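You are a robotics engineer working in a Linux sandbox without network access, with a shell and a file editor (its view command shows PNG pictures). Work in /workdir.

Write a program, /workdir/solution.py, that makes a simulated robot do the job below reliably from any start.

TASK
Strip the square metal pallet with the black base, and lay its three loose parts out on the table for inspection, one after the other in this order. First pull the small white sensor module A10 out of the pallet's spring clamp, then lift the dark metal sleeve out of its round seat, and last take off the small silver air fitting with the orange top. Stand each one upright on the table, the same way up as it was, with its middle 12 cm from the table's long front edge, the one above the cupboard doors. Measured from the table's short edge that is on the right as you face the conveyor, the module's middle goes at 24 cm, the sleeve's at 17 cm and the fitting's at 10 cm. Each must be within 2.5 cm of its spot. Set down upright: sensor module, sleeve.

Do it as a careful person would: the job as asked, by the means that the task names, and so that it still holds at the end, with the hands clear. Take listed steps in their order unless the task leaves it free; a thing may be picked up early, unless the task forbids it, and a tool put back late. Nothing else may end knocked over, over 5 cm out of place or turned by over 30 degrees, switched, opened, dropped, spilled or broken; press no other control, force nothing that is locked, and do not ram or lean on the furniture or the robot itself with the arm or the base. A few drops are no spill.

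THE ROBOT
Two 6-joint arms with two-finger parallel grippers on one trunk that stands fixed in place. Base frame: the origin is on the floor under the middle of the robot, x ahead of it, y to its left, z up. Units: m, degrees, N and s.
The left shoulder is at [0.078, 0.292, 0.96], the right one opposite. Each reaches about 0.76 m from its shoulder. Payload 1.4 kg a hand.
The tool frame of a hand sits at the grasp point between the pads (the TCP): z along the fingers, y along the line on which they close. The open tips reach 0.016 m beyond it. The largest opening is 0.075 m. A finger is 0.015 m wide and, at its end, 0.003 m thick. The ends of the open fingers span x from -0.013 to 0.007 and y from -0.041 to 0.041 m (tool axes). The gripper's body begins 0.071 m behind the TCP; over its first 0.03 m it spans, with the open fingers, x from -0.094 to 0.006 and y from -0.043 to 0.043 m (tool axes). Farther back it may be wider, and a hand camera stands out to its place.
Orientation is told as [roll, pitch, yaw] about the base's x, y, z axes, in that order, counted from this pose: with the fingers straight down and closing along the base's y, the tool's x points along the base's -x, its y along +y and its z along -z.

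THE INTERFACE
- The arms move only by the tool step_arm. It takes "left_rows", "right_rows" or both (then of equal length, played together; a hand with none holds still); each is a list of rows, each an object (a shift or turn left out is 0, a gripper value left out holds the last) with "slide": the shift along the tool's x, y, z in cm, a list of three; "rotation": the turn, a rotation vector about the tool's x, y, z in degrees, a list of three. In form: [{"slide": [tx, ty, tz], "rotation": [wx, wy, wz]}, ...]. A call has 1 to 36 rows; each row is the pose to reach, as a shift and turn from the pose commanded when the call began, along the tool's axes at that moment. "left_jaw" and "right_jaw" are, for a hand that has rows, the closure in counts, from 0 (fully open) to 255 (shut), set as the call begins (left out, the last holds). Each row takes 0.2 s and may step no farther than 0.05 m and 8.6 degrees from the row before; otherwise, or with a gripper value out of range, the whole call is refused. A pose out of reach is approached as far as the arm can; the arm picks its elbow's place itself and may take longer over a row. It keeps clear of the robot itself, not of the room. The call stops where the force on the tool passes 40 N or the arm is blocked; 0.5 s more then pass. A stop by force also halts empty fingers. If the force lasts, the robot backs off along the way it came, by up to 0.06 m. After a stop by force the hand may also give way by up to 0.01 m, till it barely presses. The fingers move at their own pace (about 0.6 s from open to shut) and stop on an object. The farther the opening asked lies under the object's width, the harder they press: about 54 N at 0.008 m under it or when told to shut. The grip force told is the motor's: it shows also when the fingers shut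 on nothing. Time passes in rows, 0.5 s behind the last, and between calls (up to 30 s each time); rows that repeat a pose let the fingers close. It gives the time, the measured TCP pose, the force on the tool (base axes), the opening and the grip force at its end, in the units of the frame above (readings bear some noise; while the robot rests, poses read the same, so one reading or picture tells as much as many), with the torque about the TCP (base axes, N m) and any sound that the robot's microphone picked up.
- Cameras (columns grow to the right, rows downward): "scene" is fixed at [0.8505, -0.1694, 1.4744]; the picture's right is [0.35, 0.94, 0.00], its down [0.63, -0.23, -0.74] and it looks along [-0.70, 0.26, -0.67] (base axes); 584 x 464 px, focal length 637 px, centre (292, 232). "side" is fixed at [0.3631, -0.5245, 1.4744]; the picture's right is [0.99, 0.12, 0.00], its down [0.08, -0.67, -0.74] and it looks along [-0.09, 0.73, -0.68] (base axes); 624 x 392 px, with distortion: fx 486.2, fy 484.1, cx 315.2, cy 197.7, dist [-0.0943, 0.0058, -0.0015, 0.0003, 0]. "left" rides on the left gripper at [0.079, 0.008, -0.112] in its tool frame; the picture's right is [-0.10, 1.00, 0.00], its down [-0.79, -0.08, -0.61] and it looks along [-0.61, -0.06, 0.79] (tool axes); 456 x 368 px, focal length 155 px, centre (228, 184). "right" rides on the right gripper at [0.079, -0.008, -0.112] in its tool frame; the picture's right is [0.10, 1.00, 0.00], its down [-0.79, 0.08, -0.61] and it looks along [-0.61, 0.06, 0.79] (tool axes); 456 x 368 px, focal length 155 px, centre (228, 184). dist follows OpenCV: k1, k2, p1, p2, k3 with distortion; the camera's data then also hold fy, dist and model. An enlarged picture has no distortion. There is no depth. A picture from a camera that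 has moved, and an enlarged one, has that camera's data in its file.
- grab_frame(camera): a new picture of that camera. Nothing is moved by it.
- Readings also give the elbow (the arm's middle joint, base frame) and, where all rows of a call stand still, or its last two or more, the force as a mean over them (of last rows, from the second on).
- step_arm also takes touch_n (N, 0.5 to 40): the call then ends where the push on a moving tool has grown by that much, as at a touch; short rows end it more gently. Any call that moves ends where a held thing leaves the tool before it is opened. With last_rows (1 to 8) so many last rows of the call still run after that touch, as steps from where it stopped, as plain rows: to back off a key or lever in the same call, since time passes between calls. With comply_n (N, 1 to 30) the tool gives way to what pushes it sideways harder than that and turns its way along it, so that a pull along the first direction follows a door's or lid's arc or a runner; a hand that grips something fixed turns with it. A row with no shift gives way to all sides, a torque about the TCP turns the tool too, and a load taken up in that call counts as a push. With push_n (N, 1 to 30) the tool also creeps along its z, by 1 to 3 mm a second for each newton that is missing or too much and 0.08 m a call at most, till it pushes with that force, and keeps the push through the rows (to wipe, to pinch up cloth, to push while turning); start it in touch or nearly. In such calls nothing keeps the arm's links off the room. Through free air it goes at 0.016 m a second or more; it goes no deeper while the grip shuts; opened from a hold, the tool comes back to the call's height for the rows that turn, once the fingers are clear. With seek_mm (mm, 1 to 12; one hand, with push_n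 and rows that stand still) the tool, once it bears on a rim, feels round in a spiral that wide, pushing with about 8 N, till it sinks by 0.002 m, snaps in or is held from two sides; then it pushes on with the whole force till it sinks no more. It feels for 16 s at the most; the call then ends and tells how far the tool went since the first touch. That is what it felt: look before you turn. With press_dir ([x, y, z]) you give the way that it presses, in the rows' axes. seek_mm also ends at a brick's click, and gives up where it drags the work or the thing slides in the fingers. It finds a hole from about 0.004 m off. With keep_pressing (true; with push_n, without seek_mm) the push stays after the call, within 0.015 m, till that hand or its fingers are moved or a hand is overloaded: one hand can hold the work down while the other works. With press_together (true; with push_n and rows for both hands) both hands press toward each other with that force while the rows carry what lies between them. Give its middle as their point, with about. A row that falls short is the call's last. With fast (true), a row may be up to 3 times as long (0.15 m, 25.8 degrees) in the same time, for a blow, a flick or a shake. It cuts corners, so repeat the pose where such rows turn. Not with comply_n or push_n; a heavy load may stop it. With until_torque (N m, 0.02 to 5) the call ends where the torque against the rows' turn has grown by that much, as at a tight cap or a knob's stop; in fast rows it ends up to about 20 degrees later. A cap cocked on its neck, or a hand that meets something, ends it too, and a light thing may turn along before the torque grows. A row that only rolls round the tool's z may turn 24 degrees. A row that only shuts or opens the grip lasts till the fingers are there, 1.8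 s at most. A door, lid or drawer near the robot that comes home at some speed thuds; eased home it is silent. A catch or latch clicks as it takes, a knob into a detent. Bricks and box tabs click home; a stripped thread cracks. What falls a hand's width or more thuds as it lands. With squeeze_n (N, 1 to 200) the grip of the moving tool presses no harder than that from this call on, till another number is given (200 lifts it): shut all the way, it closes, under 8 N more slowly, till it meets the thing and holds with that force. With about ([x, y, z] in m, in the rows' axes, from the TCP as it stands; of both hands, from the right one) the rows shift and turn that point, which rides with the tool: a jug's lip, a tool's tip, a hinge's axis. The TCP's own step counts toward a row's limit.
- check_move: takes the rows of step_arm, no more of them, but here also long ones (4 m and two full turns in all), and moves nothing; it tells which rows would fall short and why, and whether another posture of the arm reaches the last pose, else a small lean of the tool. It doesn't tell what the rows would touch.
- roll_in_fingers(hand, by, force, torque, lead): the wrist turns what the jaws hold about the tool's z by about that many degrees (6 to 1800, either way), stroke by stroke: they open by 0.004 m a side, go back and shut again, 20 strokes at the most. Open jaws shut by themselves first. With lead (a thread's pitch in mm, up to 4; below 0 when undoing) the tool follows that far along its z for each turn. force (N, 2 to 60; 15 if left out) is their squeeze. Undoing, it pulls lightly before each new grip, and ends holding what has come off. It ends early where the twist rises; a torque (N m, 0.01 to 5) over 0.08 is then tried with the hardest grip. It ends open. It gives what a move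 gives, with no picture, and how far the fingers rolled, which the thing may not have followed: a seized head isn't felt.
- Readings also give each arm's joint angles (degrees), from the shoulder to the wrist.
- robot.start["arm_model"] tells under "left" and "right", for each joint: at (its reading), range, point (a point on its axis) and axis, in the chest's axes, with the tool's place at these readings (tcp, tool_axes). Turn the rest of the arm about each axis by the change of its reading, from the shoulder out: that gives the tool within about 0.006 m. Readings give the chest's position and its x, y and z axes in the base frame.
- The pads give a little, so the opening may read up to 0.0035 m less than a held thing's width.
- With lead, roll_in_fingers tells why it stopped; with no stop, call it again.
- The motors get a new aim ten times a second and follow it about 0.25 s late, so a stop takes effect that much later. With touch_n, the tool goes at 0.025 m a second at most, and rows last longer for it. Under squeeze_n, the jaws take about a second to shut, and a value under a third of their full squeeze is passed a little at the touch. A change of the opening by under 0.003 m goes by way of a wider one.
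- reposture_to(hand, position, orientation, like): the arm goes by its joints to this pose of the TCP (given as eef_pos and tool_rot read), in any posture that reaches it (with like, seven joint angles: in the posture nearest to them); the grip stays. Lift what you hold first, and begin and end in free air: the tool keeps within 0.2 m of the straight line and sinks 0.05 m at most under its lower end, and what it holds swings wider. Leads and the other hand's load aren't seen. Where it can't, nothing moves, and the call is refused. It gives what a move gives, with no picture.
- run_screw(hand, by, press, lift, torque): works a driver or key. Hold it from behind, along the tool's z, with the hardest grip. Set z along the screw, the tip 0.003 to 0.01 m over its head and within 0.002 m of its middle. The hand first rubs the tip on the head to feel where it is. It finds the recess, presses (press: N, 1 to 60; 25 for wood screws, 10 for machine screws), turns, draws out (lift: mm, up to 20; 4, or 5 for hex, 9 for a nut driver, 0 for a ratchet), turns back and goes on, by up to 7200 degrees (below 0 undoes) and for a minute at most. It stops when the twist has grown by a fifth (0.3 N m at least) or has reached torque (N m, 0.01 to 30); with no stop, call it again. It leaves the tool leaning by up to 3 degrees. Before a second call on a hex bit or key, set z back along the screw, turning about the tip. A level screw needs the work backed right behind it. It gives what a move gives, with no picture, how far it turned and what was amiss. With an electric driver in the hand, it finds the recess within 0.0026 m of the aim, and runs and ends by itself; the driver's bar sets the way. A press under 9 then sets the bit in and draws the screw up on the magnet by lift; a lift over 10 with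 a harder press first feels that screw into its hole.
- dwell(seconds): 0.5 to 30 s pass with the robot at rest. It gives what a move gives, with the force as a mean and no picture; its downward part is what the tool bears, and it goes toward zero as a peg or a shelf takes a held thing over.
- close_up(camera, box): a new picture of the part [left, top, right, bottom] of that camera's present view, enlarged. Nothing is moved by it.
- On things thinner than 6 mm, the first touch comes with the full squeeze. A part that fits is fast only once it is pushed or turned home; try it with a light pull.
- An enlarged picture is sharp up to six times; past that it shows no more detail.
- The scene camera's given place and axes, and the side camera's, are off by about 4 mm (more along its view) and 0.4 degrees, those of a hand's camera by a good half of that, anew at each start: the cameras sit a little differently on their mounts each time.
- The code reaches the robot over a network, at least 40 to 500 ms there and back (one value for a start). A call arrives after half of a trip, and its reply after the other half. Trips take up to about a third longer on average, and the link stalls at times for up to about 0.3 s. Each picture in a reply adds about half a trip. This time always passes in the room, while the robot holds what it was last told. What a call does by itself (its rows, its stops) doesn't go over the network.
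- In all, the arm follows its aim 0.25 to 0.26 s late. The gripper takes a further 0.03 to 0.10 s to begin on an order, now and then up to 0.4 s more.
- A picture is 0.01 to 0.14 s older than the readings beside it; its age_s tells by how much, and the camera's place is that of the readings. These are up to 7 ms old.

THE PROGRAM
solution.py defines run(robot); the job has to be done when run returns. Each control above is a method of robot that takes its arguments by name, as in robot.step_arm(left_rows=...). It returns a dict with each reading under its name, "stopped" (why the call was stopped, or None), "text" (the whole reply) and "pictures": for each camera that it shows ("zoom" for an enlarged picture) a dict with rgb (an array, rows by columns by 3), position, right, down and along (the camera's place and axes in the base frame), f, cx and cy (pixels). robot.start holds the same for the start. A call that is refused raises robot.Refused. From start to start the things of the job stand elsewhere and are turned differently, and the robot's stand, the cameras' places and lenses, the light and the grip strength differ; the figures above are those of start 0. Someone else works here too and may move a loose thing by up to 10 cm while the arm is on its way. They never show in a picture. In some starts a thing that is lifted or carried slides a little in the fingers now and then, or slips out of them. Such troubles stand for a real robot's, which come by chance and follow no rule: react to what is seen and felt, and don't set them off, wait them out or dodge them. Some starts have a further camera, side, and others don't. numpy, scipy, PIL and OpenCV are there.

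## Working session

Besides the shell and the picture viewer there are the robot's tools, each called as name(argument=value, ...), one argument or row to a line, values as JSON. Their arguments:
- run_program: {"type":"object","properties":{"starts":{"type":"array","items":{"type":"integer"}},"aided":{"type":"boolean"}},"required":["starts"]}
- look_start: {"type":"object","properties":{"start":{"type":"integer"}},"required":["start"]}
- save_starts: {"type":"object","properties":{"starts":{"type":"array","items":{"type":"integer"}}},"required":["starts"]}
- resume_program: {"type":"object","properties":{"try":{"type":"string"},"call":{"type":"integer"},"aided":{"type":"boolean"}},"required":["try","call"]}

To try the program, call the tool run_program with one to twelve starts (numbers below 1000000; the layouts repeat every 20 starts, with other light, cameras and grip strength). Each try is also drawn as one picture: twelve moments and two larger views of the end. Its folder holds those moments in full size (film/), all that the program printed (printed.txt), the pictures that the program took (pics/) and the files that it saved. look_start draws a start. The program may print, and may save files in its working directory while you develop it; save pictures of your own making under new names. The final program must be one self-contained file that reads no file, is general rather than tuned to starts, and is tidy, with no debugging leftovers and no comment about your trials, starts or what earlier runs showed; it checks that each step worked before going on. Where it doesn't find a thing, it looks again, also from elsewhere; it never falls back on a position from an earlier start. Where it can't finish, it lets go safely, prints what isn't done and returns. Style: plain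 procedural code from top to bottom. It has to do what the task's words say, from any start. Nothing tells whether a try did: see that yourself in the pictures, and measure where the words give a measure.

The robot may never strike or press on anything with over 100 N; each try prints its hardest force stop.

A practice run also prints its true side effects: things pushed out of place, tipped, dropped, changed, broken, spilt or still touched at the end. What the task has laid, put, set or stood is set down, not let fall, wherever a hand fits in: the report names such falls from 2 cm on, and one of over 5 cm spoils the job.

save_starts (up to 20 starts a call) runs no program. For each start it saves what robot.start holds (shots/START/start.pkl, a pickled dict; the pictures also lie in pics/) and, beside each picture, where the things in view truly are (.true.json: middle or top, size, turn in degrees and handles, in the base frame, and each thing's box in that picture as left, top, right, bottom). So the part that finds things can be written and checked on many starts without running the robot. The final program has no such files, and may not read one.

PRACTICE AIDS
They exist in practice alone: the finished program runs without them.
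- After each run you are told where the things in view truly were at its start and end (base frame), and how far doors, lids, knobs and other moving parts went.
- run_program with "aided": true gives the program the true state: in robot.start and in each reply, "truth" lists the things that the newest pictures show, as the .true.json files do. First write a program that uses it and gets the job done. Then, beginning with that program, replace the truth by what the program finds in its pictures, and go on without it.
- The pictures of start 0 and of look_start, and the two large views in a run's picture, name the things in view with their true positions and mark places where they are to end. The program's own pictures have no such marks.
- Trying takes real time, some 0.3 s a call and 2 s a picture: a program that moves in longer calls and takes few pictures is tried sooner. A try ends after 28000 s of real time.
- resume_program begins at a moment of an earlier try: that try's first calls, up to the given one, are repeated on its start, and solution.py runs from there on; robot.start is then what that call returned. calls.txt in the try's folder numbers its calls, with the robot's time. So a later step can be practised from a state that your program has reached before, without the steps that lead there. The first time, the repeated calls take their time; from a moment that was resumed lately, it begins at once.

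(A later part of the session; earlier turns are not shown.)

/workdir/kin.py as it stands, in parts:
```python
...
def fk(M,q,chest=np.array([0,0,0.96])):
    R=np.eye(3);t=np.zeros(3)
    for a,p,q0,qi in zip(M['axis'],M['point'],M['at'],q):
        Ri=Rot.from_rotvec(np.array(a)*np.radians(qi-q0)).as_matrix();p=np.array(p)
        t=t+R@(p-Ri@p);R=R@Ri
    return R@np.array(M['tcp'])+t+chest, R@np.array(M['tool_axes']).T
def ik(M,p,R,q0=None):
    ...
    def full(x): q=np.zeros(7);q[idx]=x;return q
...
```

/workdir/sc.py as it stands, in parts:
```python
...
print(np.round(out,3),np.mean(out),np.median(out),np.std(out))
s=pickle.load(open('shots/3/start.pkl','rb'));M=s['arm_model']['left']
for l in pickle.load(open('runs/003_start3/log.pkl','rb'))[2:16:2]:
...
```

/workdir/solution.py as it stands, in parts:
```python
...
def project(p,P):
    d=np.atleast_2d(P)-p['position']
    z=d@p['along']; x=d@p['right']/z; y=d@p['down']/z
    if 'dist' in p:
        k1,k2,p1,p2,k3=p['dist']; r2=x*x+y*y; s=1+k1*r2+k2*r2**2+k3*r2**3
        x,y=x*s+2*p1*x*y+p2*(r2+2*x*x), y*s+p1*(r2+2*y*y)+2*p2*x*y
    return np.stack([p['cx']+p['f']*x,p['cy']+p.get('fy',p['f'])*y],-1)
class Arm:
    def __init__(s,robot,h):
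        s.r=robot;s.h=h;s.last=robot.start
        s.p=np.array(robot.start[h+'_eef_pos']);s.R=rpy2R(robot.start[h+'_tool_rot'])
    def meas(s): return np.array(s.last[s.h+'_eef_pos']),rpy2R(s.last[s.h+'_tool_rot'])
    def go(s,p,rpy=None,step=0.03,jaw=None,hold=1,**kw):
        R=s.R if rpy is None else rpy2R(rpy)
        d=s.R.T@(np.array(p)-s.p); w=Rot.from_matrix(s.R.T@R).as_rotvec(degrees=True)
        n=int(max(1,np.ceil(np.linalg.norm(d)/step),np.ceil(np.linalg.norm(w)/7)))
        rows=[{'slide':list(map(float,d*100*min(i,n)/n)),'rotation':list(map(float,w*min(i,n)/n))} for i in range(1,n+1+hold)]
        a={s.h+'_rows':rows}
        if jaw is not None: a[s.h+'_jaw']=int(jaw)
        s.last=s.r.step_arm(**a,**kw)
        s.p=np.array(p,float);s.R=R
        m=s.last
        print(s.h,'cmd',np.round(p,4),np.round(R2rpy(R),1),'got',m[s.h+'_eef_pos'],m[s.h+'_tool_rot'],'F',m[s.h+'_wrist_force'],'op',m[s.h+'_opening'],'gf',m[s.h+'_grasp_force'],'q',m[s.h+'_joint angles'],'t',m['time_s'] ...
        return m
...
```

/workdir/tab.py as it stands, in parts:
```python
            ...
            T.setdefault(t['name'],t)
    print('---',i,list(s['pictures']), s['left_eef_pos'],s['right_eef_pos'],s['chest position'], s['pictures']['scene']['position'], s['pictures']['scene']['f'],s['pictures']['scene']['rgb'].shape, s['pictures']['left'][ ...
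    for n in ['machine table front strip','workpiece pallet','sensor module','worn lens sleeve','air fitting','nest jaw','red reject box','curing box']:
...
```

```bash
mkdir -p /workdir/src; cd /workdir/src; cat > a_geom.py <<'E'
from types import SimpleNamespace

import cv2
import numpy as np
from scipy.spatial.transform import Rotation

# ---------------------------------------------------------------- poses (4 x 4 matrices, m)

TOOL_DOWN = np.diag([-1.0, 1.0, -1.0])
UP = np.array([0.0, 0.0, 1.0])
inv = np.linalg.inv
norm = np.linalg.norm


def pose(position, axes=np.eye(3)):
    result = np.eye(4)
    result[:3, :3], result[:3, 3] = axes, position
    return result


def turn(vector):
    return Rotation.from_rotvec(vector).as_matrix()


def turn_vector(axes):
    return Rotation.from_matrix(axes).as_rotvec()


def about_z(degrees):
    return turn(UP * np.radians(degrees))


def tool_axes(roll, pitch, yaw):
    return Rotation.from_euler("xyz", [roll, pitch, yaw], degrees=True).as_matrix() @ TOOL_DOWN


def carry(frame, points):
    return np.asarray(points) @ frame[:3, :3].T + frame[:3, 3]


def shifted(frame, shift):
    return pose(frame[:3, 3] + shift, frame[:3, :3])


def heading(vector):
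    return np.degrees(np.arctan2(vector[1], vector[0]))


def wrapped(degrees, period=360.0):
    return (degrees + period / 2) % period - period / 2


def difference(target, frame):
    """Shift and turn from frame to target, in base axes."""
    return np.r_[target[:3, 3] - frame[:3, 3], turn_vector(target[:3, :3] @ frame[:3, :3].T)]


def nudged(frame, change):
    return pose(frame[:3, 3] + change[:3], turn(change[3:]) @ frame[:3, :3])


# ---------------------------------------------------------------- shapes (given in mm)

def prism(corners, bottom, top, colour=None, edges="all"):
    """An upright convex prism; edges says which of its edges show well: all, top or none."""
    corners = np.array(corners, float) / 1000
    along = np.roll(corners, -1, 0) - corners
    outward = np.c_[along[:, 1], -along[:, 0], np.zeros(len(along))] / norm(along, axis=1)[:, None]
    return SimpleNamespace(corners=corners, bottom=bottom / 1000, top=top / 1000, colour=colour, edges=edges,
                           normals=np.vstack([outward, UP, -UP]),
                           offsets=np.r_[(outward[:, :2] * corners).sum(1), top / 1000, -bottom / 1000])


def block(x0, x1, y0, y1, bottom, top, colour=None, edges="all"):
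    return prism([(x0, y0), (x1, y0), (x1, y1), (x0, y1)], bottom, top, colour, edges)


def post(x, y, radius, bottom, top, colour=None, edges="all", sides=20):
    angles = (np.arange(sides) + 0.5) * 2 * np.pi / sides
    return prism(np.c_[x + radius * np.cos(angles), y + radius * np.sin(angles)], bottom, top, colour, edges)


def ring(x, y, radius, height):
    """A circle that is seen on a top face."""
    return post(x, y, radius, height - 0.01, height, edges="top")
E
cat > b_models.py <<'E'


# Each thing's frame has its origin under its middle and z up. The pallet's x runs from the clamp to the sleeve.
TABLE_HEIGHT = 0.80
PLATE_HEIGHT = 0.047
PALLET = [
    block(-80, 80, -80, 80, 0, 43.4, edges="none"),
    block(-78.5, 77.1, -77.9, 78.1, 43.4, 47.2, edges="top"),
    block(-53.8, -16.2, -64.8, -43.4, 47, 69.7, edges="top"),
    block(-53.6, -50.5, -43.4, 38, 47, 69.8, edges="top"),
    block(-18.4, -11.3, -43.1, 38, 47, 68.9, edges="top"),
    block(-54, -20.2, 38, 75.8, 47, 63, edges="top"),
    block(-16.1, -5, 51.9, 73.8, 47, 66.4, edges="top"),
    block(0.4, 11.6, 51.9, 73.8, 47, 66.4, edges="top"),
    block(-16, 31.7, -52.9, -43.9, 50, 54.6, edges="top"),
    block(-42, -18.4, -39, 38, 47, 59, edges="none"),
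    post(21, 11.8, 11.4, 47, 51.6, edges="top"),
    ring(-36, -54.9, 3.9, 70), ring(-36, 53.9, 4.9, 63.1),
    ring(12.7, -60.2, 5.4, 47.4), ring(32.3, -59.3, 2.2, 47.4), ring(59.7, 57.9, 5.2, 47.4),
]
# The outline of a finger as its hand's camera sees it: tool x, distance outward from the pad, tool z.
FINGER = np.array([(-36.2, 1.1, -19.3), (-6.9, -0.1, 14.3), (6.3, 0.3, 16.4), (5.6, 2.6, 13.7),
                   (5.6, 7.3, -11.9), (6.0, 17.4, -36.9)]) / 1000
FINGER_ROOT = np.array([(-65, 0, -60), (-65, 30, -71), (6, 35, -71), (6, 0, -71)]) / 1000
E
cat > c_vision.py <<'E'


# ---------------------------------------------------------------- fitting shapes to pictures

def camera_pose(picture):
    left, _, right = np.linalg.svd(np.stack([picture["right"], picture["down"], picture["along"]], 1))
    return pose(picture["position"], left @ right)


def make_view(picture, camera=None):
    """A picture with its colour gradients and the pose of its camera."""
    smooth = cv2.GaussianBlur(np.log(picture["rgb"].astype(np.float32) + 20), (0, 0), 0.9)
    return SimpleNamespace(rgb=picture["rgb"], smooth=smooth, f=picture["f"],
                           centre=np.array([picture["cx"], picture["cy"]]) - 0.5,
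                           size=np.array(picture["rgb"].shape[1::-1]),
                           gx=cv2.Sobel(smooth, cv2.CV_32F, 1, 0) / 8, gy=cv2.Sobel(smooth, cv2.CV_32F, 0, 1) / 8,
                           free=np.ones(picture["rgb"].shape[:2], np.float32),
                           camera=camera_pose(picture) if camera is None else camera)


def pixels(view, points):
    """Pixels of points given in the camera's frame."""
    return points[..., :2] / np.maximum(points[..., 2:], 0.005) * view.f + view.centre


def sample(image, places):
    places = np.clip(places, -9, 9999).astype(np.float32)
    return cv2.remap(image, places[..., 0], places[..., 1], cv2.INTER_LINEAR)


def along_lines(starts, ends, spacing):
    """Points spread evenly over line segments, and the direction at each."""
    lengths = norm(ends - starts, axis=1)
    counts = np.maximum(1, np.round(lengths / spacing)).astype(int)
    line = np.repeat(np.arange(len(counts)), counts)
    share = np.concatenate([(np.arange(n) + 0.5) / n for n in counts])
    spans = (ends - starts)[line]
    return starts[line] + share[:, None] * spans, spans / lengths[line, None]


def rim(solid, height):
    return np.c_[solid.corners, np.full(len(solid.corners), height)]


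def hidden(solids, points, eye):
    """Which points lie behind one of the solids, seen from eye."""
    result = np.zeros(len(points), bool)
    for solid in solids:
        depth = points @ solid.normals.T - solid.offsets + 0.0002
        rate = (eye - points) @ solid.normals.T
        crossing = -depth / np.where(np.abs(rate) < 1e-9, 1e-9, rate)
        enter = np.where(rate < -1e-9, crossing, 0).max(1)
        leave = np.where(rate >= -1e-9, crossing, 1).min(1)
        result |= leave > enter
    return result


def outline(solids, eye, spacing):
    """Points and directions on the edges of a shape that show from eye."""
    starts, ends = [], []
    for solid in solids:
        top, bottom = rim(solid, solid.top), rim(solid, solid.bottom)
        if solid.edges != "none":
            starts.append(top)
            ends.append(np.roll(top, -1, 0))
        if solid.edges == "all":
            facing = (solid.normals @ eye > solid.offsets)[:-2]
            upright = (facing != np.roll(facing, 1)) | (len(top) <= 6)
            starts += [bottom, bottom[upright]]
            ends += [np.roll(bottom, -1, 0), top[upright]]
    points, directions = along_lines(np.vstack(starts), np.vstack(ends), spacing)
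    shown = ~hidden(solids, points, eye)
    return points[shown], directions[shown]


def project_edges(view, placed, points, directions):
    """For edge points of a thing placed in the camera's frame: 3D places, pixels and normals of those in sight."""
    spots = carry(placed, points)
    places = pixels(view, spots)
    tangents = pixels(view, carry(placed, points + 1e-4 * directions)) - places
    tangents /= norm(tangents, axis=1, keepdims=True) + 1e-12
    seen = (spots[:, 2] > 0.02) & (places > 3).all(1) & (places < view.size - 4).all(1)
    seen &= sample(view.free, places[None])[0] > 0.99
    return spots[seen], places[seen], np.c_[-tangents[seen, 1], tangents[seen, 0]]


def edge_strength(gx, gy, nx, ny):
    """How strongly the colour changes along the normal rather than across it."""
    return np.maximum(norm(gx * nx + gy * ny, axis=-1) - norm(gy * nx - gx * ny, axis=-1), 0)


def nearest_edges(view, places, normals, reach):
    """Offsets along the normals to the likeliest edge within reach, and a weight for each."""
    steps = np.arange(-reach, reach + 0.01, 0.5)
    probes = places[:, None] + steps[None, :, None] * normals[:, None]
    strength = edge_strength(sample(view.gx, probes), sample(view.gy, probes),
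                             normals[:, 0, None, None], normals[:, 1, None, None])
    before, here, after = strength[:, :-2], strength[:, 1:-1], strength[:, 2:]
    merit = ((here >= before) & (here > after)) * here / (here + 0.08) * np.exp(-(steps[1:-1] / reach) ** 2)
    best = np.arange(len(places)), merit.argmax(1)
    before, here, after = before[best], here[best], after[best]
    fraction = np.clip(0.5 * (before - after) / np.minimum(before - 2 * here + after, -1e-9), -0.5, 0.5)
    return steps[1:-1][best[1]] + 0.5 * fraction, (merit[best] > 0) * here / (here + 0.05)


def fit_edges(view, placed, edges, spread, reaches=(8, 6, 4, 3, 3, 2, 2), pivot=(0, 0, 0)):
    """Refines a thing's pose in the camera's frame; returns it and how well the edges agree (0 to 1).

    edges(eye) gives the edge points; spread says how far the pose may plausibly shift (m) and turn about
    pivot (degrees), along the three axes that the thing has at the outset.
    """
    spread = np.r_[spread[:3], np.radians(spread[3:])]
    axes, moved, quality = placed[:3, :3], np.zeros(6), 0.0
    for reach in reaches:
        spots, places, normals = project_edges(view, placed, *edges(inv(placed)[:3, 3]))
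        if len(spots) < 15:
            return placed, 0.0
        offsets, weights = nearest_edges(view, places, normals, reach)
        centre = carry(placed, pivot)
        pull = np.c_[normals, -(normals * spots[:, :2]).sum(1) / spots[:, 2]] * view.f / spots[:, 2:]
        slopes = np.c_[pull @ axes, np.cross(spots - centre, pull) @ axes] * spread
        step = np.zeros(6)
        for _ in range(4):
            trust = weights / (1 + ((offsets - slopes @ step) / (0.3 * reach)) ** 2)
            step = np.linalg.solve(slopes.T @ (slopes * trust[:, None]) + np.eye(6), slopes.T @ (trust * offsets) - moved)
        moved += step
        change = turn(axes @ (step * spread)[3:])
        placed = pose(centre - change @ centre + axes @ (step * spread)[:3], change) @ placed
        quality = float(np.mean(weights * np.exp(-0.5 * ((offsets - slopes @ step) / 0.8) ** 2)))
    return placed, quality


def slide_edges(view, guesses, edges, reach, blur=2.0):
    """Slides each guessed pose across the picture, by up to reach pixels, to where its edges fit best."""
    maps = []
    half = int(reach) // 2
    for angle in np.arange(8) * np.pi / 8:
        strength = edge_strength(view.gx, view.gy, np.float32(np.cos(angle)), np.float32(np.sin(angle)))
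        maps.append(np.pad(cv2.GaussianBlur(view.free * strength / (strength + 0.05), (0, 0), blur)[::2, ::2], half + 1))
    results = []
    for placed in guesses:
        spots, places, normals = project_edges(view, placed, *edges(inv(placed)[:3, 3]))
        if len(spots) < 15:
            continue
        bins = np.round(np.arctan2(normals[:, 1], normals[:, 0]) / np.pi * 8).astype(int) % 8
        total = sum(maps[b][y + 1:y + 2 * half + 2, x + 1:x + 2 * half + 2]
                    for (x, y), b in zip(np.round(places / 2).astype(int), bins))
        y, x = np.unravel_index(total.argmax(), total.shape)
        shift = np.array([x - half, y - half, 0]) * 2 / view.f * spots[:, 2].mean()
        results.append((total.max() / len(spots), shifted(placed, shift)))
    return [placed for _, placed in sorted(results, key=lambda result: -result[0])]


def pallet_edges(eye):
    return outline(PALLET, eye, 0.0025)


def fit_pallet(view, pallet, doubt):
    """The pallet's pose in the camera's frame, where the camera's aim is uncertain by doubt degrees."""
    placed = inv(view.camera) @ pallet
    middle = np.array([0, 0, PLATE_HEIGHT])
    sight = carry(placed, middle) / norm(carry(placed, middle))
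    rolled = [pose([0, 0, 0], turn(sight * np.radians(roll))) @ placed for roll in np.arange(-(doubt // 2), doubt // 2 + 1) * 2]
    guesses = slide_edges(view, rolled, pallet_edges, min(view.f * np.radians(doubt) + 16, 90))[:4] + [placed]
    spread = [0.02, 0.02, 0.02, doubt / 2, doubt / 2, max(doubt / 2, 3)]
    return max((fit_edges(view, guess, pallet_edges, spread, pivot=middle) for guess in guesses), key=lambda fit: fit[1])


def finger_points(points, side, opening):
    return (points + [0, opening / 2, 0]) * [1, side, 1]


def finger_edges(opening):
    lines = [finger_points(FINGER, side, opening) for side in (-1, 1)]
    found = along_lines(np.vstack([line[:-1] for line in lines]), np.vstack([line[1:] for line in lines]), 0.0015)
    return lambda eye: found


def mask_hand(view, mount, opening):
    """Marks the part of a hand camera's picture that the hand itself fills."""
    pieces = [finger_points(points, side, opening) for side in (-1, 1)
              for points in (FINGER[:5], np.vstack([FINGER[[0, 4, 5]], FINGER_ROOT]))]
    pieces.append(np.array([(x, y, z) for x in (-0.094, 0.006) for y in (-0.045, 0.045) for z in (-0.066, -0.12)]))
    for piece in pieces:
        hull = cv2.convexHull(np.round(pixels(view, carry(inv(mount), piece))).astype(np.int32))
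        cv2.fillConvexPoly(view.free, hull, 0)
    view.free = cv2.erode(view.free, np.ones((5, 5)))
E
cat > d_arm.py <<'E'


# ---------------------------------------------------------------- the arms

JOINTS = [0, 1, 3, 4, 5, 6]


class Unfinished(Exception):
    """A step could not be done."""


def make_arm(robot, side):
    model = robot.start["arm_model"][side]
    chest = pose(robot.start["chest position"], np.array(robot.start["chest axes"]).T)
    arm = SimpleNamespace(robot=robot, side=side, error=np.zeros(6), jaw=0,
                          points=carry(chest, np.array(model["point"])[JOINTS]),
                          axes=np.array(model["axis"])[JOINTS] @ chest[:3, :3].T,
                          home=np.radians(model["at"])[JOINTS], limits=np.radians(model["range"])[JOINTS],
                          tool=chest @ pose(model["tcp"], np.array(model["tool_axes"]).T))
    arm.axes /= norm(arm.axes, axis=1, keepdims=True)
    take_readings(arm, robot.start)
    arm.command = arm.read
    arm.mount = inv(arm.read) @ camera_pose(robot.start["pictures"][side])
    arm.stated_mount = arm.mount
    return arm


def take_readings(arm, reply):
    arm.read = pose(reply[arm.side + "_eef_pos"], tool_axes(*reply[arm.side + "_tool_rot"]))
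    arm.angles = np.radians(reply[arm.side + "_joint angles"])[JOINTS]
    arm.opening = reply[arm.side + "_opening"]
    arm.force = np.array(reply[arm.side + "_wrist_force"])


def forward(arm, angles):
    """The tool's pose at these joint angles, and how it changes with each of them."""
    frame, points, axes = np.eye(4), [], []
    for point, axis, angle in zip(arm.points, arm.axes, angles - arm.home):
        points.append(carry(frame, point))
        axes.append(frame[:3, :3] @ axis)
        rotation = turn(axis * angle)
        frame = frame @ pose(point - rotation @ point, rotation)
    tool = frame @ arm.tool
    return tool, np.c_[np.cross(axes, tool[:3, 3] - points), axes].T


def solve(arm, target):
    """Joint angles for a tool pose, and by how many degrees they stay within the joints' ranges."""
    angles = arm.angles.copy()
    for _ in range(60):
        tool, slopes = forward(arm, angles)
        miss = difference(target, tool)
        if norm(miss) < 2e-5:
            break
        step = slopes.T @ np.linalg.solve(slopes @ slopes.T + 1e-5 * np.eye(6), miss)
        angles += step * min(1, 0.3 / np.abs(step).max())
        angles[2] = max(angles[2], np.radians(15))
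    margins = np.degrees(np.r_[angles - arm.limits[:, 0], arm.limits[:, 1] - angles, angles[2] - np.radians(25)])
    return angles, margins.min() if norm(miss) < 1e-3 else -90.0


def true_pose(arm, read=None):
    """Where the tool is, given the joints' errors as last seen by the hand's camera."""
    return forward(arm, solve(arm, arm.read if read is None else read)[0] + arm.error)[0]


def as_read(arm, target):
    """What the readings show when the tool truly is at target."""
    return forward(arm, solve(arm, target)[0] - arm.error)[0]


def command(arm, path, pace=0.03, rest=1, jaw=None, **options):
    """Commands the tool straight through the poses of path; returns why it stopped early, or None."""
    poses, last = [], arm.command
    for target in path:
        change = difference(target, last)
        count = int(max(1, np.ceil(norm(change[:3]) / pace), np.ceil(np.degrees(norm(change[3:])) / 6)))
        poses += [nudged(last, change * (i + 1) / count) for i in range(count)]
        last = target
    poses += [last] * rest
    if jaw is not None:
        arm.jaw = options[arm.side + "_jaw"] = int(np.clip(round(255 * (1 - jaw / 0.075)), 0, 255))
    while poses:
        batch, poses = poses[:36], poses[36:]
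        steps = [inv(arm.command) @ target for target in batch]
        rows = [{"slide": (step[:3, 3] * 100).tolist(), "rotation": np.degrees(turn_vector(step[:3, :3])).tolist()}
                for step in steps]
        reply = arm.robot.step_arm(**{arm.side + "_rows": rows}, **options)
        take_readings(arm, reply)
        arm.command = batch[-1]
        LOG(arm, reply, options)
        stop = reply["stopped"] or ("out of reach" if "out of reach" in reply["text"] else None)
        if stop:
            arm.command = arm.read
            return stop
    return None


def move(arm, *path, **options):
    return command(arm, [as_read(arm, target) for target in path], **options)


def settle(arm, target, within=0.0008, tries=8):
    """Works against the joints' friction until the tool is at target."""
    aim = as_read(arm, target)
    for _ in range(tries):
        miss = difference(aim, arm.read)
        if norm(miss[:3]) < within and np.degrees(norm(miss[3:])) < 1:
            return True
        if command(arm, [nudged(arm.command, miss)], rest=0):
            return False
    return False


def close_up(robot, camera, whole, points, margin=4):
    """An enlarged picture of where these points (in the camera's frame) show in the whole picture."""
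    height, width = whole["rgb"].shape[:2]
    places = points[:, :2] / np.maximum(points[:, 2:], 0.01) * whole["f"] + [whole["cx"], whole["cy"]]
    low, high = places.min(0) - margin, places.max(0) + margin
    size = np.clip(high - low, np.array([width, height]) / 6, [width, height])
    low = np.clip((low + high - size) / 2, 0, [width, height] - size)
    return robot.close_up(camera=camera, box=[int(v) for v in np.r_[low, low + size]])["pictures"]["zoom"]


def hand_view(arm, points, margin=4):
    """An enlarged view of these points from the hand's camera."""
    whole = arm.robot.start["pictures"][arm.side]
    picture = close_up(arm.robot, arm.side, whole, carry(inv(true_pose(arm) @ arm.mount), points), margin)
    read = camera_pose(picture) @ inv(arm.stated_mount)
    view = make_view(picture, true_pose(arm, read) @ arm.mount)
    view.read = read
    return view


def calibrate_mount(arm):
    """Finds where the camera sits on the hand from where it sees the open fingers."""
    edges = finger_edges(arm.opening)
    view = hand_view(arm, carry(true_pose(arm), edges(None)[0]), margin=12)
    guesses = [shifted(inv(arm.mount), [0, 0, depth]) for depth in np.arange(-0.012, 0.0121, 0.002)]
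    spread = [0.004, 0.004, 0.004, 0.2, 0.2, 0.2]
    placed, quality = max((fit_edges(view, guess, edges, spread) for guess in slide_edges(view, guesses, edges, 40)[:3]),
                          key=lambda fit: fit[1])
    print("mount", quality, np.round(difference(inv(placed), arm.mount) * 1000, 1))
    if quality > 0.45:
        arm.mount = inv(placed)
    return quality > 0.45
E
cat > dbg.py <<'E'


import pickle
TRACE=[]
def rpy(T): return np.round(Rotation.from_matrix(T[:3,:3]@TOOL_DOWN).as_euler('xyz',degrees=True),1)
def LOG(arm, reply, options):
    T={t['name']:t for t in reply.get('truth',[])}
    s=' '.join(f"{n[:3] if n[0]!='w' else 'slv'}{T[n]['centre']}t{T[n].get('tilt')}" for n in ('sensor module','worn lens sleeve','air fitting') if n in T)
    TRACE.append(dict(side=arm.side,cmd=arm.command.copy(),read=arm.read.copy(),q=arm.angles.copy(),F=arm.force,t=reply['time_s'],opt=dict(options),stop=reply['stopped'],truth=T))
    extra=[l for l in reply['text'].split('\n') if not l.startswith(('left_','right_','time_s','chest','left joints','right joints'))]
    print(f"  {reply['time_s']:.1f} {arm.side[0]} at",np.round(arm.read[:3,3]*1000,1),rpy(arm.read),'lag',np.round(difference(arm.command,arm.read)[:3]*1000,1),'F',arm.force,'op',arm.opening,reply[arm.side+'_grasp_force'],s,reply['stopped'] or '',extra or '')
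E
cat > v1.py <<'E'


def sight_pallet(arm, pallet, doubt):
    corners=carry(pallet,[(x,y,z) for x in(-.08,.08) for y in(-.08,.08) for z in(.045,.07)])
    view=hand_view(arm,corners,margin=4+doubt)
    mask_hand(view,arm.mount,arm.opening)
    placed,quality=fit_pallet(view,pallet,doubt)
    tool=pallet@inv(placed)@inv(arm.mount)
    print('sight',round(quality,2),'change',np.round(difference(tool,true_pose(arm,view.read))*[1000,1000,1000,57.3,57.3,57.3],1),'err',np.round(np.degrees(solve(arm,tool)[0]-solve(arm,view.read)[0]),1))
    if quality>0.35: arm.error=solve(arm,tool)[0]-solve(arm,view.read)[0]
    return quality

def run(robot):
    np.set_printoptions(suppress=True)
    T={t['name']:t for t in robot.start['truth']}
    c=T['workpiece pallet']['centre'];pallet=pose([c[0],c[1],.8])
    L=make_arm(robot,'left');R=make_arm(robot,'right')
    move(R,pose([.25,-.40,1.0],tool_axes(0,0,0)))
    move(L,pose(L.read[:3,3]*[1,1,0]+[0,0,.99],tool_axes(0,0,0)),pose([c[0]-.1,c[1]+.15,.97],tool_axes(0,-10,0)))
    calibrate_mount(L)
    move(L,pose([c[0],c[1],.95],tool_axes(0,-12,0)))
    sight_pallet(L,pallet,8)
    jobs=[('mod',(-.0365,-.004,.080),-12,0,.048,(-.05,-.13),-15,.059,(-.030,-.004)),('slv',(.021,.012,.071),-30,-25,.035,(-.05,-.20),-45,.047,(.021,.012)),('fit',(.0503,.05,.0695),-35,-30,.035,(-.05,-.27),-50,.047,(.0503,.05))]
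    for name,at,pitch,yaw,op,goal,gyaw,foot,mid in jobs:
        print('==',name)
        p=carry(pallet,at)
        if name!='mod': p=p-about_z(yaw)@[.0065,0,0]
        grasp=pose(p,tool_axes(0,pitch,yaw))
        move(L,shifted(true_pose(L),[0,0,0]),shifted(grasp,[0,0,.045]),jaw=op)
        sight_pallet(L,pallet,4)
        move(L,shifted(grasp,[0,0,.025]),pace=.01);settle(L,shifted(grasp,[0,0,.025]),.0015)
        sight_pallet(L,pallet,2)
        command(L,[nudged(L.command,difference(as_read(L,shifted(grasp,[0,0,.004])),L.read))],pace=.006)
        settle(L,grasp)
        sight_pallet(L,pallet,2)
        print('grasp miss',np.round(difference(grasp,true_pose(L))*[1000,1000,1000,57.3,57.3,57.3],1))
        command(L,[L.command],rest=5,jaw=0,squeeze_n=30)
        held=inv(true_pose(L))@pose(carry(pallet,[mid[0],mid[1],foot]))
        tips=lambda: carry(true_pose(L),[(x,y,z) for x in(-.025,.02) for y in(-.03,.03) for z in(-.01,.03)])
        hand_view(L,tips())
        command(L,[shifted(L.command,[0,0,.02])],pace=.005)
        move(L,shifted(grasp,[0,0,.05]),pace=.015)
        hand_view(L,tips())
        spot=pose(carry(pallet,[goal[0],goal[1],0]),about_z(gyaw-yaw))@inv(held)
        move(L,shifted(spot,[0,0,.085]),shifted(spot,[0,0,.02]),pace=.02)
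        hand_view(L,tips())
        for k in range(14):
            z=L.read[2,3]
            command(L,[shifted(L.command,[0,0,-.003])],rest=0)
            if k>2 and z-L.read[2,3]<.0008: break
        print('down miss',np.round(difference(spot,true_pose(L))*[1000,1000,1000,57.3,57.3,57.3],1))
        command(L,[shifted(L.command,[0,0,.004])],rest=0)
        command(L,[L.command],rest=3,jaw=L.opening+.012)
        hand_view(L,tips())
        command(L,[shifted(L.command,[0,0,.05])],pace=.01)
        command(L,[shifted(L.command,[-.02,.02,.04])])
    move(L,pose([c[0]-.08,c[1]-.12,.98],tool_axes(0,-5,0)),jaw=.075)
    hand_view(L,carry(pallet,[(x,y,0) for x in(-.19,.09) for y in(-.40,.09)]))
    pickle.dump(TRACE,open('trace.pkl','wb'))
E
cat a_geom.py b_models.py c_vision.py d_arm.py dbg.py v1.py > ../solution.py
```

```text
(no output)
```

run_program(
  starts=[1],
  aided=true,
)

```text
start 1: the program ran to its end; ended at 121 s after 112 calls; force stops 0; side effects: none; picture: runs/004_start1/film.png
truly, at the start (base frame, m): sensor module middle [0.43, 0.096, 0.872], turned -90.0 degrees; machine table front strip top [0.418, 0.85, 0.8], turned -90.0 degrees; worn lens sleeve middle [0.481, 0.112, 0.858], turned -90.0 degrees; air fitting middle [0.51, 0.15, 0.857], turned -90.0 degrees; nest jaw middle [0.44, 0.065, 0.852], slid to 0.0004 (shut 0.0, open 0.006); workpiece pallet middle [0.46, 0.1, 0.835], turned -90.0 degrees; start button middle [0.592, -0.125, 0.853], slid to -0.0 (shut 0.0, open 0.003); timer dial middle [0.594, -0.03, 0.859], turned to -60.0 degrees (shut -60.0, open 60.0); test button middle [0.592, 0.495, 0.843], slid to -0.0 (shut 0.0, open 0.003); return button middle [0.594, 0.398, 0.855], slid to -0.0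 (shut 0.0, open 0.003); store button middle [0.592, 0.528, 0.843], slid to -0.0 (shut 0.0, open 0.003); feed button middle [0.594, 0.345, 0.855], slid to -0.0 (shut 0.0, open 0.003); trim dial middle [0.6, 0.582, 0.849], turned to 0.0 degrees (shut -90.0, open 90.0); curing box middle [0.665, -0.075, 0.828], turned -90.0 degrees; curing box lid middle [0.699, -0.075, 0.884], turned to -0.0 degrees (shut 0.0, open 105.0); red reject box middle [0.634, 0.075, 0.817], turned -93.0 degrees
truly, at the end (base frame, m): sensor module middle [0.415, -0.03, 0.814], turned -105.0 degrees; machine table front strip top [0.418, 0.85, 0.8], turned -90.0 degrees; worn lens sleeve middle [0.414, -0.099, 0.811], turned -111.0 degrees; air fitting middle [0.416, -0.169, 0.81], turned -109.0 degrees; nest jaw middle [0.44, 0.065, 0.852], slid to -0.0 (shut 0.0, open 0.006); workpiece pallet middle [0.46, 0.1, 0.835], turned -90.0 degrees; timer dial middle [0.594, -0.03, 0.859], turned to -60.0 degrees (shut -60.0, open 60.0); start button middle [0.592, -0.125, 0.853], slid to -0.0 (shut 0.0, open 0.003); curing box middle [0.665, -0.075, 0.828], turned -90.0 degrees; red reject box middle [0.634, 0.075, 0.817], turned -93.0 degrees; curing box lid middle [0.699, -0.075, 0.884], turned to -0.0 degrees (shut 0.0, open 105.0); green pass box middle [0.63, 0.175, 0.817], turned -88.0 degrees; curing box cord middle [0.721, -0.202, 0.823]; emergency stop button middle [0.61, 0.278, 0.881], slid to 0.0 (shut 0.0, open 0.007); curing box plug middle [0.76, -0.215, 0.856], turned -90.0 degrees
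truly, parts that move: nest jaw slides from 0 (shut) to 6 (open) mm: 0.4 at the start, -0 to 0.6 on the way, -0 at the end; start button slides from 0 (shut) to 3 (open) mm: -0 at the start, -0 to -0 on the way, -0 at the end; timer dial turns from -60 (shut) to 60 (open) degrees: -60 at the start, -60 to -60 on the way, -60 at the end; test button slides from 0 (shut) to 3 (open) mm: -0 at the start, -0 to -0 on the way, -0 at the end; return button slides from 0 (shut) to 3 (open) mm: -0 at the start, -0 to -0 on the way, -0 at the end; store button slides from 0 (shut) to 3 (open) mm: -0 at the start, -0 to -0 on the way, -0 at the end; feed button slides from 0 (shut) to 3 (open) mm: -0 at the start, -0 to -0 on the way, -0 at the end; trim dial turns from -90 (shut) to 90 (open) degrees: 0 at the start, 0 to 0 on the way, 0 at the end
. ] lag [ -1.7  -0.2 -10. ] F [ 0.7 -0.5  2.2] op 0.0122 27.6 sen[0.415, -0.03, 0.814]t0 slv[0.414, -0.099, 0.811]t0 air[0.415, -0.167, 0.825]t1  
  108.0 l at [ 406.1 -168.7  841.4] [ -0.2 -37.  -47. ] lag [ -1.6   0.2 -10.3] F [0.  0.5 1.8] op 0.0122 27.3 sen[0.415, -0.03, 0.814]t0 slv[0.414, -0.099, 0.811]t0 air[0.415, -0.168, 0.822]t1  
  108.8 l at [ 406.2 -168.9  838.3] [ -0.2 -37.  -47. ] lag [ -1.7   0.4 -10.2] F [ 0.  -0.6  2.1] op 0.0122 27.6 sen[0.415, -0.03, 0.814]t0 slv[0.414, -0.099, 0.811]t0 air[0.415, -0.168, 0.819]t1  
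  109.6 l at [ 405.8 -168.6  833.5] [ -0.2 -36.9 -47.1] lag [-1.3  0.1 -8.4] F [ 2.2 -1.5  1.8] op 0.0122 27.4 sen[0.415, -0.03, 0.814]t0 slv[0.414, -0.099, 0.811]t0 air[0.414, -0.167, 0.814]t1  
  110.4 l at [ 406.2 -169.   832.1] [ -0.3 -37.1 -47. ] lag [ -1.7   0.5 -10. ] F [ 1.2 -0.8  2.5] op 0.0122 27.4 sen[0.415, -0.03, 0.814]t0 slv[0.414, -0.099, 0.811]t0 air[0.415, -0.168, 0.813]t1  
  111.2 l at [ 406.5 -169.5  829.4] [ -0.3 -37.1 -47. ] lag [ -2.    1.  -10.3] F [-0.6  1.1  1.5] op 0.0122 27.2 sen[0.415, -0.03, 0.814]t0 slv[0.414, -0.099, 0.811]t0 air[0.415, -0.168, 0.81]t1  
  112.0 l at [ 407.1 -170.7  829.5] [ -0.3 -37.5 -47. ] lag [ -2.6   2.2 -13.4] F [-0.1  0.5  3. ] op 0.0122 27.3 sen[0.415, -0.03, 0.814]t0 slv[0.414, -0.099, 0.811]t0 air[0.416, -0.169, 0.81]t0  
down miss [-2.7  2.3 -3.2  0.9  0.6 -0. ]
  112.8 l at [ 407.  -170.7  829.6] [ -0.3 -37.5 -47. ] lag [-2.5  2.2 -9.5] F [-4.1  4.1  2. ] op 0.0122 27.6 sen[0.415, -0.03, 0.814]t0 slv[0.414, -0.099, 0.811]t0 air[0.416, -0.169, 0.81]t0  
  114.6 l at [ 407.6 -170.2  829.5] [ -0.4 -37.5 -46.9] lag [-3.1  1.7 -9.4] F [-1.3  0.4  1.1] op 0.0239 0.1 sen[0.415, -0.03, 0.814]t0 slv[0.414, -0.099, 0.811]t0 air[0.416, -0.169, 0.81]t0  
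  116.8 l at [ 403.6 -166.   859.1] [  0.  -35.4 -47.3] lag [ 0.9 -2.5 11. ] F [-0.9 -0.2 -1.9] op 0.0239 0.1 sen[0.415, -0.03, 0.814]t0 slv[0.414, -0.099, 0.811]t0 air[0.416, -0.169, 0.81]t0  
  118.0 l at [ 388.5 -149.4  908.5] [ -0.3 -36.6 -47.2] lag [-4.   0.9  1.6] F [ 2.5 -3.8  0.1] op 0.0239 0.0 sen[0.415, -0.03, 0.814]t0 slv[0.414, -0.099, 0.811]t0 air[0.416, -0.169, 0.81]t0  
  120.6 l at [348.7 -70.2 892.6] [-88.3 -71.3  30.7] lag [-52.2 127.3 -72.2] F [-3.3  1.9  9. ] op 0.0749 0.2 sen[0.415, -0.03, 0.814]t0 slv[0.414, -0.099, 0.811]t0 air[0.416, -0.169, 0.81]t0  ['left hand out of reach, approached as far as the arm can: row 10 (row 10: joint 4 at its end (1 is at the shoulder); short by 0.013 m and 7.0 degrees)']
```

```bash
cd /workdir; sed -e 's/  */ /g' -e 's/sen\[0.43, 0.096, 0.872\]t0//; s/slv\[0.481, 0.112, 0.858\]t0//; s/air\[0.51, 0.15, 0.857\]t0//; s/sen\[0.415, -0.03, 0.814\]t0//; s/slv\[0.414, -0.099, 0.811\]t0//' runs/004_start1/printed.txt | cut -c1-170 | head -90; ls runs/004_start1/pics/*zoom.png | tr '\n' ' '
```

```text
 2.8 r at [ 248.1 -399.4 999. ] [-0.6 -0.1 -0.5] lag [ 1.9 -0.6 1. ] F [-3.1 1.3 -3. ] op 0.0749 0.0 sen[0.62, 0.673, 0.819]t0   
 5.4 l at [355.7 250.6 969.2] [-0.2 -9.5 0.1] lag [ 4.3 -0.6 0.8] F [-2.7 1.2 -1.6] op 0.0749 0.0    
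mount 0.701733371995069 [ 0.8 0. -3.7 -0.4 -2.5 0.3]
 8.0 l at [458.5 100.8 952.7] [ -0.5 -12.4 0.2] lag [ 1.5 -0.8 -2.7] F [-6.2 4.2 -2.6] op 0.0749 0.1    
sight 0.64 change [ 0.1 4.1 -1.4 -0.8 2.2 -2.3] err [-1. 1.6 -2.4 2.2 -2.2 -3. ]
== mod
 10.1 l at [422.4 92.7 922.5] [ 0.7 -13.6 2.1] lag [0.1 0.3 3.2] F [ 3.8 -2.2 0.4] op 0.0479 0.0    
sight 0.64 change [-1.6 1. -1.3 0.1 -0. 0.1] err [-1. 1.2 -1.5 1.7 -2.1 -2.9]
 11.8 l at [424.7 90.8 909.3] [ 0.1 -14.4 2.3] lag [-0.6 1.2 -2.2] F [ 2.1 -0.6 1. ] op 0.0479 0.0    
 12.6 l at [423. 92.6 905.3] [ 0.3 -14.1 2.3] lag [ 0.5 0.6 -0.5] F [ 3.1 -2.3 1.6] op 0.0479 0.0    
 13.4 l at [422.9 92.5 905.4] [ 0.6 -14.2 1.9] lag [1.8 0.1 1.2] F [-3.2 1.5 -0.5] op 0.0479 0.1    
 14.2 l at [424. 92.2 907.3] [ 0.4 -14.3 2. ] lag [ 1.9 -0. 0.9] F [-8.7 4.8 -2.6] op 0.0479 0.0    
sight 0.63 change [-0.3 -0.4 0.7 0.1 -0. 0. ] err [-0.9 1.2 -1.6 1.9 -2. -2.8]
 16.3 l at [426.7 91.6 892.7] [ -0. -15. 2.2] lag [-0.5 0.9 -6.3] F [-0.3 0.9 2.6] op 0.0479 0.1    
 17.1 l at [424.6 92.7 880.4] [ 0.2 -14.4 2.1] lag [-0.8 0.7 -5.3] F [ 1.1 -0.7 1.6] op 0.0479 0.0    
 17.9 l at [422.1 93. 878.8] [ 0.7 -13.9 1.9] lag [ 1.4 0.2 -2.6] F [-4.9 2.4 0.1] op 0.0479 0.0    
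 18.7 l at [424.1 92.1 880.8] [ 0.5 -14.1 2. ] lag [ 1.6 0.6 -1.9] F [-0.3 1.1 0. ] op 0.0479 0.1    
 19.5 l at [425.8 92.2 880.1] [ 0.2 -14.5 2.2] lag [ 0.2 0.9 -0.5] F [ 5.6 -3.2 0.6] op 0.0479 0.2    
 20.3 l at [423.4 93.6 879.7] [ 0.6 -13.8 2.1] lag [ 1.1 -0.2 1.3] F [-2.5 0.7 -1.4] op 0.0479 0.1    
 21.1 l at [423.3 93.3 879.9] [ 0.6 -13.8 2.1] lag [ 2.1 -1. 2.8] F [-1.8 1.8 -1.6] op 0.0479 0.0    
 21.9 l at [425.4 92.1 880.4] [ 0.2 -14.3 2.2] lag [ 1. -0.6 3.9] F [ 5.1 -2.9 -0.2] op 0.0479 0.1    
 22.7 l at [425.1 92.6 880.7] [ 0.2 -14.3 2.2] lag [ 0.2 -0.6 4.7] F [ 4.5 -2.7 0.7] op 0.0479 0.1    
sight 0.6 change [-0.6 -0.1 -0.5 -0. 0.1 -0.3] err [-0.9 1.2 -1.5 1.8 -2.1 -3. ]
grasp miss [-0.2 -0. 1.3 0.1 -0.1 0.2]
 25.3 l at [424.7 92.5 880.6] [ 0.3 -14.3 2. ] lag [ 0.6 -0.5 4.8] F [0.2 0.3 0.1] op 0.0437 28.8    
 26.8 l at [423.3 92.9 884.9] [ 0.7 -14. 1.7] lag [ 2. -0.9 20.5] F [-2.1 1.4 0.5] op 0.0331 26.1 sen[0.43, 0.097, 0.872]t1   stopped in row 4 (left hand): the held thing
 28.4 l at [424.3 93.7 923.8] [ 0.9 -13.5 2.1] lag [ 0.7 -1.2 8.1] F [ 5.2 -2.7 -0.8] op 0.0331 25.8 sen[0.43, 0.097, 0.91]t1   
 31.6 l at [405.7 -33.8 849.8] [ 0.1 -14.8 -12.4] lag [-1.6 0.4 -7. ] F [ 3.2 -3.6 1.7] op 0.0331 26.2 sen[0.414, -0.029, 0.835]t1   
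 32.6 l at [406. -33.3 846.1] [ 0.1 -14.8 -12.4] lag [-1.9 -0.1 -6.3] F [ 2.1 -2. 1.6] op 0.0331 26.1 sen[0.414, -0.029, 0.831]t1   
 33.4 l at [406.2 -34.1 844. ] [ 0. -14.9 -12.4] lag [-2.1 0.7 -7.2] F [ 0.6 -0.1 1.4] op 0.0331 26.0 sen[0.415, -0.029, 0.829]t1   
 34.2 l at [406.9 -33.7 841.6] [ 0. -14.9 -12.3] lag [-2.8 0.3 -7.8] F [ 1.4 -2.4 2.1] op 0.0331 26.2 sen[0.415, -0.029, 0.827]t1   
 35.0 l at [406.2 -33.7 838.3] [ 0. -14.9 -12.4] lag [-2.1 0.3 -7.5] F [-0.3 -0.1 1.7] op 0.0331 25.8 sen[0.414, -0.029, 0.824]t1   
 35.8 l at [406.4 -34.2 835.5] [ 0. -14.9 -12.4] lag [-2.3 0.8 -7.7] F [-0.2 -0.5 1.7] op 0.0331 26.3 sen[0.415, -0.029, 0.821]t1   
 36.6 l at [406.8 -34.4 832.7] [ 0. -14.9 -12.4] lag [-2.7 1. -7.9] F [-2.2 2.4 1.4] op 0.0331 26.2 sen[0.415, -0.029, 0.818]t1   
 37.4 l at [407.1 -34.6 829.5] [ 0. -14.9 -12.4] lag [-3. 1.2 -7.7] F [-0.9 0.5 1.2] op 0.0331 26.0 sen[0.415, -0.03, 0.815]t1   
 38.2 l at [406.9 -34.6 828.6] [ 0. -15. -12.4] lag [-2.8 1.2 -9.8] F [ 2.7 -2.3 3.7] op 0.0331 26.2 sen[0.415, -0.03, 0.814]t1   
 39.0 l at [407.3 -34.2 828.4] [ 0. -15. -12.4] lag [ -3.2 0.8 -12.6] F [ 3. -3.4 4.9] op 0.0331 26.4 sen[0.415, -0.03, 0.814]t1   
down miss [-3.2 0.8 -5.5 0.4 0.6 -0.5]
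 39.8 l at [407.3 -34.3 828.8] [ 0. -15. -12.4] lag [-3.2 0.9 -9. ] F [ 2.1 -0.7 3.7] op 0.0331 26.1 sen[0.415, -0.03, 0.814]t1   
 41.9 l at [407.4 -34.4 829.2] [ 0. -15. -12.4] lag [-3.3 1. -9.4] F [ 0.3 0.3 -0.3] op 0.0448 0.0    
 44.1 l at [403.8 -30.7 860.4] [ 0.9 -13.7 -12.8] lag [ 0.3 -2.7 9.4] F [-0.8 0.2 -2.3] op 0.0448 0.1    
 45.3 l at [387.1 -14.3 906.4] [ 0.2 -14.7 -12.7] lag [-3. 0.9 3.4] F [ 3. -3.4 0.8] op 0.0448 0.1    
== slv
 47.5 l at [474. 112.2 915.1] [ 0.7 -30.7 -22.2] lag [ 0.6 -0.8 4.3] F [ 7.3 -3.8 1.6] op 0.035 0.0    
sight 0.57 change [-1.1 -0.7 -0.1 0.1 -0.2 -0.3] err [-0.7 1. -1.1 1.6 -1.9 -3.1]
 49.3 l at [475.6 112.1 904.2] [ 0.2 -31.8 -21.9] lag [ 0.1 0. -4.6] F [ 0.5 -1. 1.4] op 0.035 0.1    
 50.1 l at [476.7 111.8 901.2] [ 0.2 -32. -21.9] lag [-0.9 0.4 -6.3] F [ 1.7 -2.3 2.2] op 0.035 0.1    
 50.9 l at [475.4 111.3 898.5] [ 0.2 -31.5 -22.3] lag [-0.5 1.2 -5.2] F [-2. 1. 1.4] op 0.035 0.2    
sight 0.59 change [ 0.3 0.7 1.1 -0. 0.2 0.2] err [-0.8 1. -1.5 2.1 -2. -3. ]
 53.0 l at [475.8 112.3 878.8] [ 0.1 -31.3 -22.1] lag [-1. 0.4 -6.4] F [-0.1 0.1 2.2] op 0.035 0.1    
 53.8 l at [475.8 111.5 873.7] [ -0.3 -31.6 -22.2] lag [-1.5 0.5 -6.5] F [-0.3 0.2 1.8] op 0.035 0.0    
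sight 0.59 change [-0.1 0.1 0.1 0. -0.1 0. ] err [-0.8 1. -1.4 2.1 -1.9 -3. ]
grasp miss [-0.4 -0.1 -0.2 0.3 -0.2 0.1]
 56.9 l at [475.3 111.7 871.7] [ -0.3 -31.8 -22.2] lag [-1. 0.3 -4.5] F [-1.6 0.3 1.8] op 0.0137 26.3  slv[0.481, 0.112, 0.859]t0  
 58.9 l at [472.1 112.8 878. ] [ -0.2 -30.2 -22.3] lag [ 2.2 -0.8 9.2] F [-0.6 0.9 -2.9] op 0.0137 26.9  slv[0.477, 0.114, 0.864]t2  
 60.3 l at [474.2 112. 914.6] [ -0.2 -30.4 -22.3] lag [ 1.4 -0.7 8.6] F [ 0.2 1.1 -2.6] op 0.0137 26.7  slv[0.48, 0.113, 0.9]t2  
 64.5 l at [ 405.4 -100.1 854. ] [ -0.7 -32.2 -42. ] lag [-1.2 0.4 -8.1] F [-0.5 -0.1 1.6] op 0.0137 26.4  slv[0.413, -0.098, 0.837]t0  
 65.5 l at [ 405.4 -100.1 851.6] [ -0.7 -32.3 -42. ] lag [-1.2 0.4 -8.7] F [ 0.2 -0.4 2.6] op 0.0137 27.0  slv[0.413, -0.098, 0.835]t0  
 66.3 l at [ 405.4 -100.6 848. ] [ -0.7 -32.3 -42. ] lag [-1.2 0.9 -8.1] F [ 0. -0.3 1.9] op 0.0137 26.7  slv[0.413, -0.098, 0.831]t0  
 67.1 l at [ 405.5 -100.7 844.7] [ -0.7 -32.3 -42. ] lag [-1.3 1. -7.8] F [0.1 0.2 2.2] op 0.0137 26.7  slv[0.413, -0.098, 0.828]t0  
 68.0 l at [ 405.6 -100.9 842.1] [ -0.7 -32.3 -42. ] lag [-1.4 1.2 -8.2] F [ 0.4 -0.2 1.7] op 0.0137 26.6  slv[0.413, -0.098, 0.826]t0  
 68.8 l at [ 405. -100.2 839.3] [ -0.7 -32.3 -42. ] lag [-0.8 0.5 -8.4] F [-0.3 1.8 1.6] op 0.0137 26.8  slv[0.413, -0.098, 0.823]t0  
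 69.6 l at [ 405.3 -100.8 836.5] [ -0.7 -32.3 -42. ] lag [-1.1 1.1 -8.6] F [0.6 0.6 1.9] op 0.0137 27.2  slv[0.413, -0.098, 0.82]t0  
 70.4 l at [405.3 -99.9 831.9] [ -0.7 -32.2 -42. ] lag [-1.1 0.2 -7. ] F [-2.1 2.9 1.7] op 0.0137 27.2  slv[0.413, -0.098, 0.815]t0  
 71.2 l at [ 405.3 -100.7 830.4] [ -0.7 -32.3 -42. ] lag [-1.1 1. -8.5] F [ 0.3 -0.6 1.2] op 0.0137 26.3  slv[0.413, -0.098, 0.814]t0  
 72.0 l at [ 405.1 -101. 828.1] [ -0.7 -32.4 -42. ] lag [-0.9 1.3 -9.2] F [0.5 0.7 2.1] op 0.0137 26.4  slv[0.413, -0.098, 0.812]t0  
 72.8 l at [ 405.8 -101.6 827.9] [ -0.8 -32.7 -42. ] lag [ -1.6 1.9 -12. ] F [0.2 0.5 3.2] op 0.0137 26.4  slv[0.414, -0.099, 0.812]t1  
down miss [-1.6 1.9 -1.8 0.7 0.4 0.1]
 73.6 l at [ 406.1 -101.4 828.2] [ -0.8 -32.7 -42. ] lag [-1.9 1.7 -8.3] F [0.1 0.6 1.3] op 0.0137 26.7  slv[0.414, -0.099, 0.812]t1  
 75.2 l at [ 406.1 -100.5 826.3] [ -0.8 -32.7 -41.9] lag [-1.9 0.8 -6.4] F [ 0.4 -0.5 1.4] op 0.0258 0.0    
 77.4 l at [403.2 -97.5 859.3] [ -0.5 -30.9 -42.1] lag [ 1. -2.2 10.6] F [ 0.2 1.3 -1.5] op 0.0258 0.1    
 78.6 l at [387.4 -80.6 906.7] [ -0.8 -32.1 -42.1] lag [-3.2 0.9 3.2] F [ 3. -3.5 -0.7] op 0.0258 0.0    
== fit
 81.4 l at [501.3 151.8 910.9] [ -0. -35.2 -26.9] lag [ 3.5 -1.8 5.9] F [-0.3 0.2 -1.3] op 0.035 0.0    
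sight 0.6 change [ 0.3 -0.9 -1.1 -0.2 -0.2 0.2] err [-0.7 0.9 -1. 1.4 -1.9 -2.7]
 83.2 l at [505.5 150.6 906.7] [ 0.5 -36.7 -27.4] lag [-0.9 0.3 -8.7] F [-0.4 -0.4 1.2] op 0.035 0.1    
 84.0 l at [503.3 151. 895.2] [ -0.1 -35.7 -27.4] lag [ 0.3 0.1 -6. ] F [ 1. -0.4 2.2] op 0.035 0.2    
 84.8 l at [502.5 151.2 894.2] [ -0. -35.5 -27.5] lag [ 2.4 -0.2 -2.2] F [ 1. -0.1 0.4] op 0.035 0.0    
 85.6 l at [503.1 150.6 895.1] [ 0.1 -35.6 -27.5] lag [3.8 0.1 0.7] F [-4.2 1.3 -2.8] op 0.035 0.0    
 86.4 l at [506.6 150.2 898.7] [ 0.2 -36.2 -27.6] lag [ 1.8 0.7 -0. ] F [-4.6 0.6 -3.2] op 0.035 0.1    
 87.2 l at [506.6 150.5 898.7] [ 0.2 -36.2 -27.6] lag [-0.3 1.1 -0.8] F [-0.1 -0.9 -1. ] op 0.035 0.0    
 88.0 l at [504.8 151.3 897.2] [ 0.2 -35.8 -27.5] lag [-0.5 0.7 0. ] F [-3.6 0. -0.6] op 0.035 0.0    
sight 0.57 change [-0.1 -0.5 0.2 -0.1 0.1 -0.1] err [-0.7 1. -1.1 1.5 -2. -2.7]
 90.1 l at [504.3 151.4 882.2] [ 0.7 -36.2 -27.8] lag [-0.2 0.6 -5.3] F [-1.7 0.7 2.4] op 0.035 0.1    
 90.9 l at [505.4 151.3 874.6] [ 0.4 -36.2 -27.6] lag [-1. 0.7 -7. ] F [-0.8 -0.6 1.2] op 0.035 0.2    
 91.7 l at [504.7 151.8 872.7] [ 0.5 -36.2 -27.6] lag [-1.1 0.2 -6.8] F [ 0.1 -0.8 3.8] op 0.035 0.0    
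sight 0.5 change [-0.4 -0.4 1.1 0.3 0.1 0. ] err [-0.5 0.9 -1.4 1.9 -1.7 -2.7]
grasp miss [ 0.3 0. -0.9 -0.3 0.2 -0.1]
 95.2 l at [503.9 151.6 871.3] [ 0.5 -36. -27.5] lag [-0.3 0.4 -5.4] F [-1.9 0. 1.1] op 0.0122 27.7   air[0.511, 0.151, 0.857]t1 
 97.1 l at [500.1 153. 876.8] [ 0.1 -34.3 -27.3] lag [ 3.5 -1. 9.1] F [-0.1 -0.2 -3.6] op 0.0122 27.3   air[0.507, 0.152, 0.862]t3 
runs/004_start1/pics/004_zoom.png runs/004_start1/pics/006_zoom.png runs/004_start1/pics/008_zoom.png runs/004_start1/pics/014_zoom.png runs/004_start1/pics/026_zoom.png runs/004_start1/pics/028_zoom.png runs/004_start1/pics/032_zoom.png runs/004_start1/pics/034_zoom.png runs/004_start1/pics/048_zoom.png runs/004_start1/pics/053_zoom.png runs/004_start1/pics/058_zoom.png runs/004_start1/pics/061_zoom.png runs/004_start1/pics/064_zoom.png runs/004_start1/pics/067_zoom.png runs/004_start1/pics/070_zoom.png runs/004_start1/pics/085_zoom.png runs/004_start1/pics/090_zoom.png runs/004_start1/pics/099_zoom.png runs/004_start1/pics/103_zoom.png runs/004_start1/pics/106_zoom.png runs/004_start1/pics/109_zoom.png runs/004_start1/pics/112_zoom.png runs/004_start1/pics/126_zoom.png runs/004_start1/pics/131_zoom.png 
```

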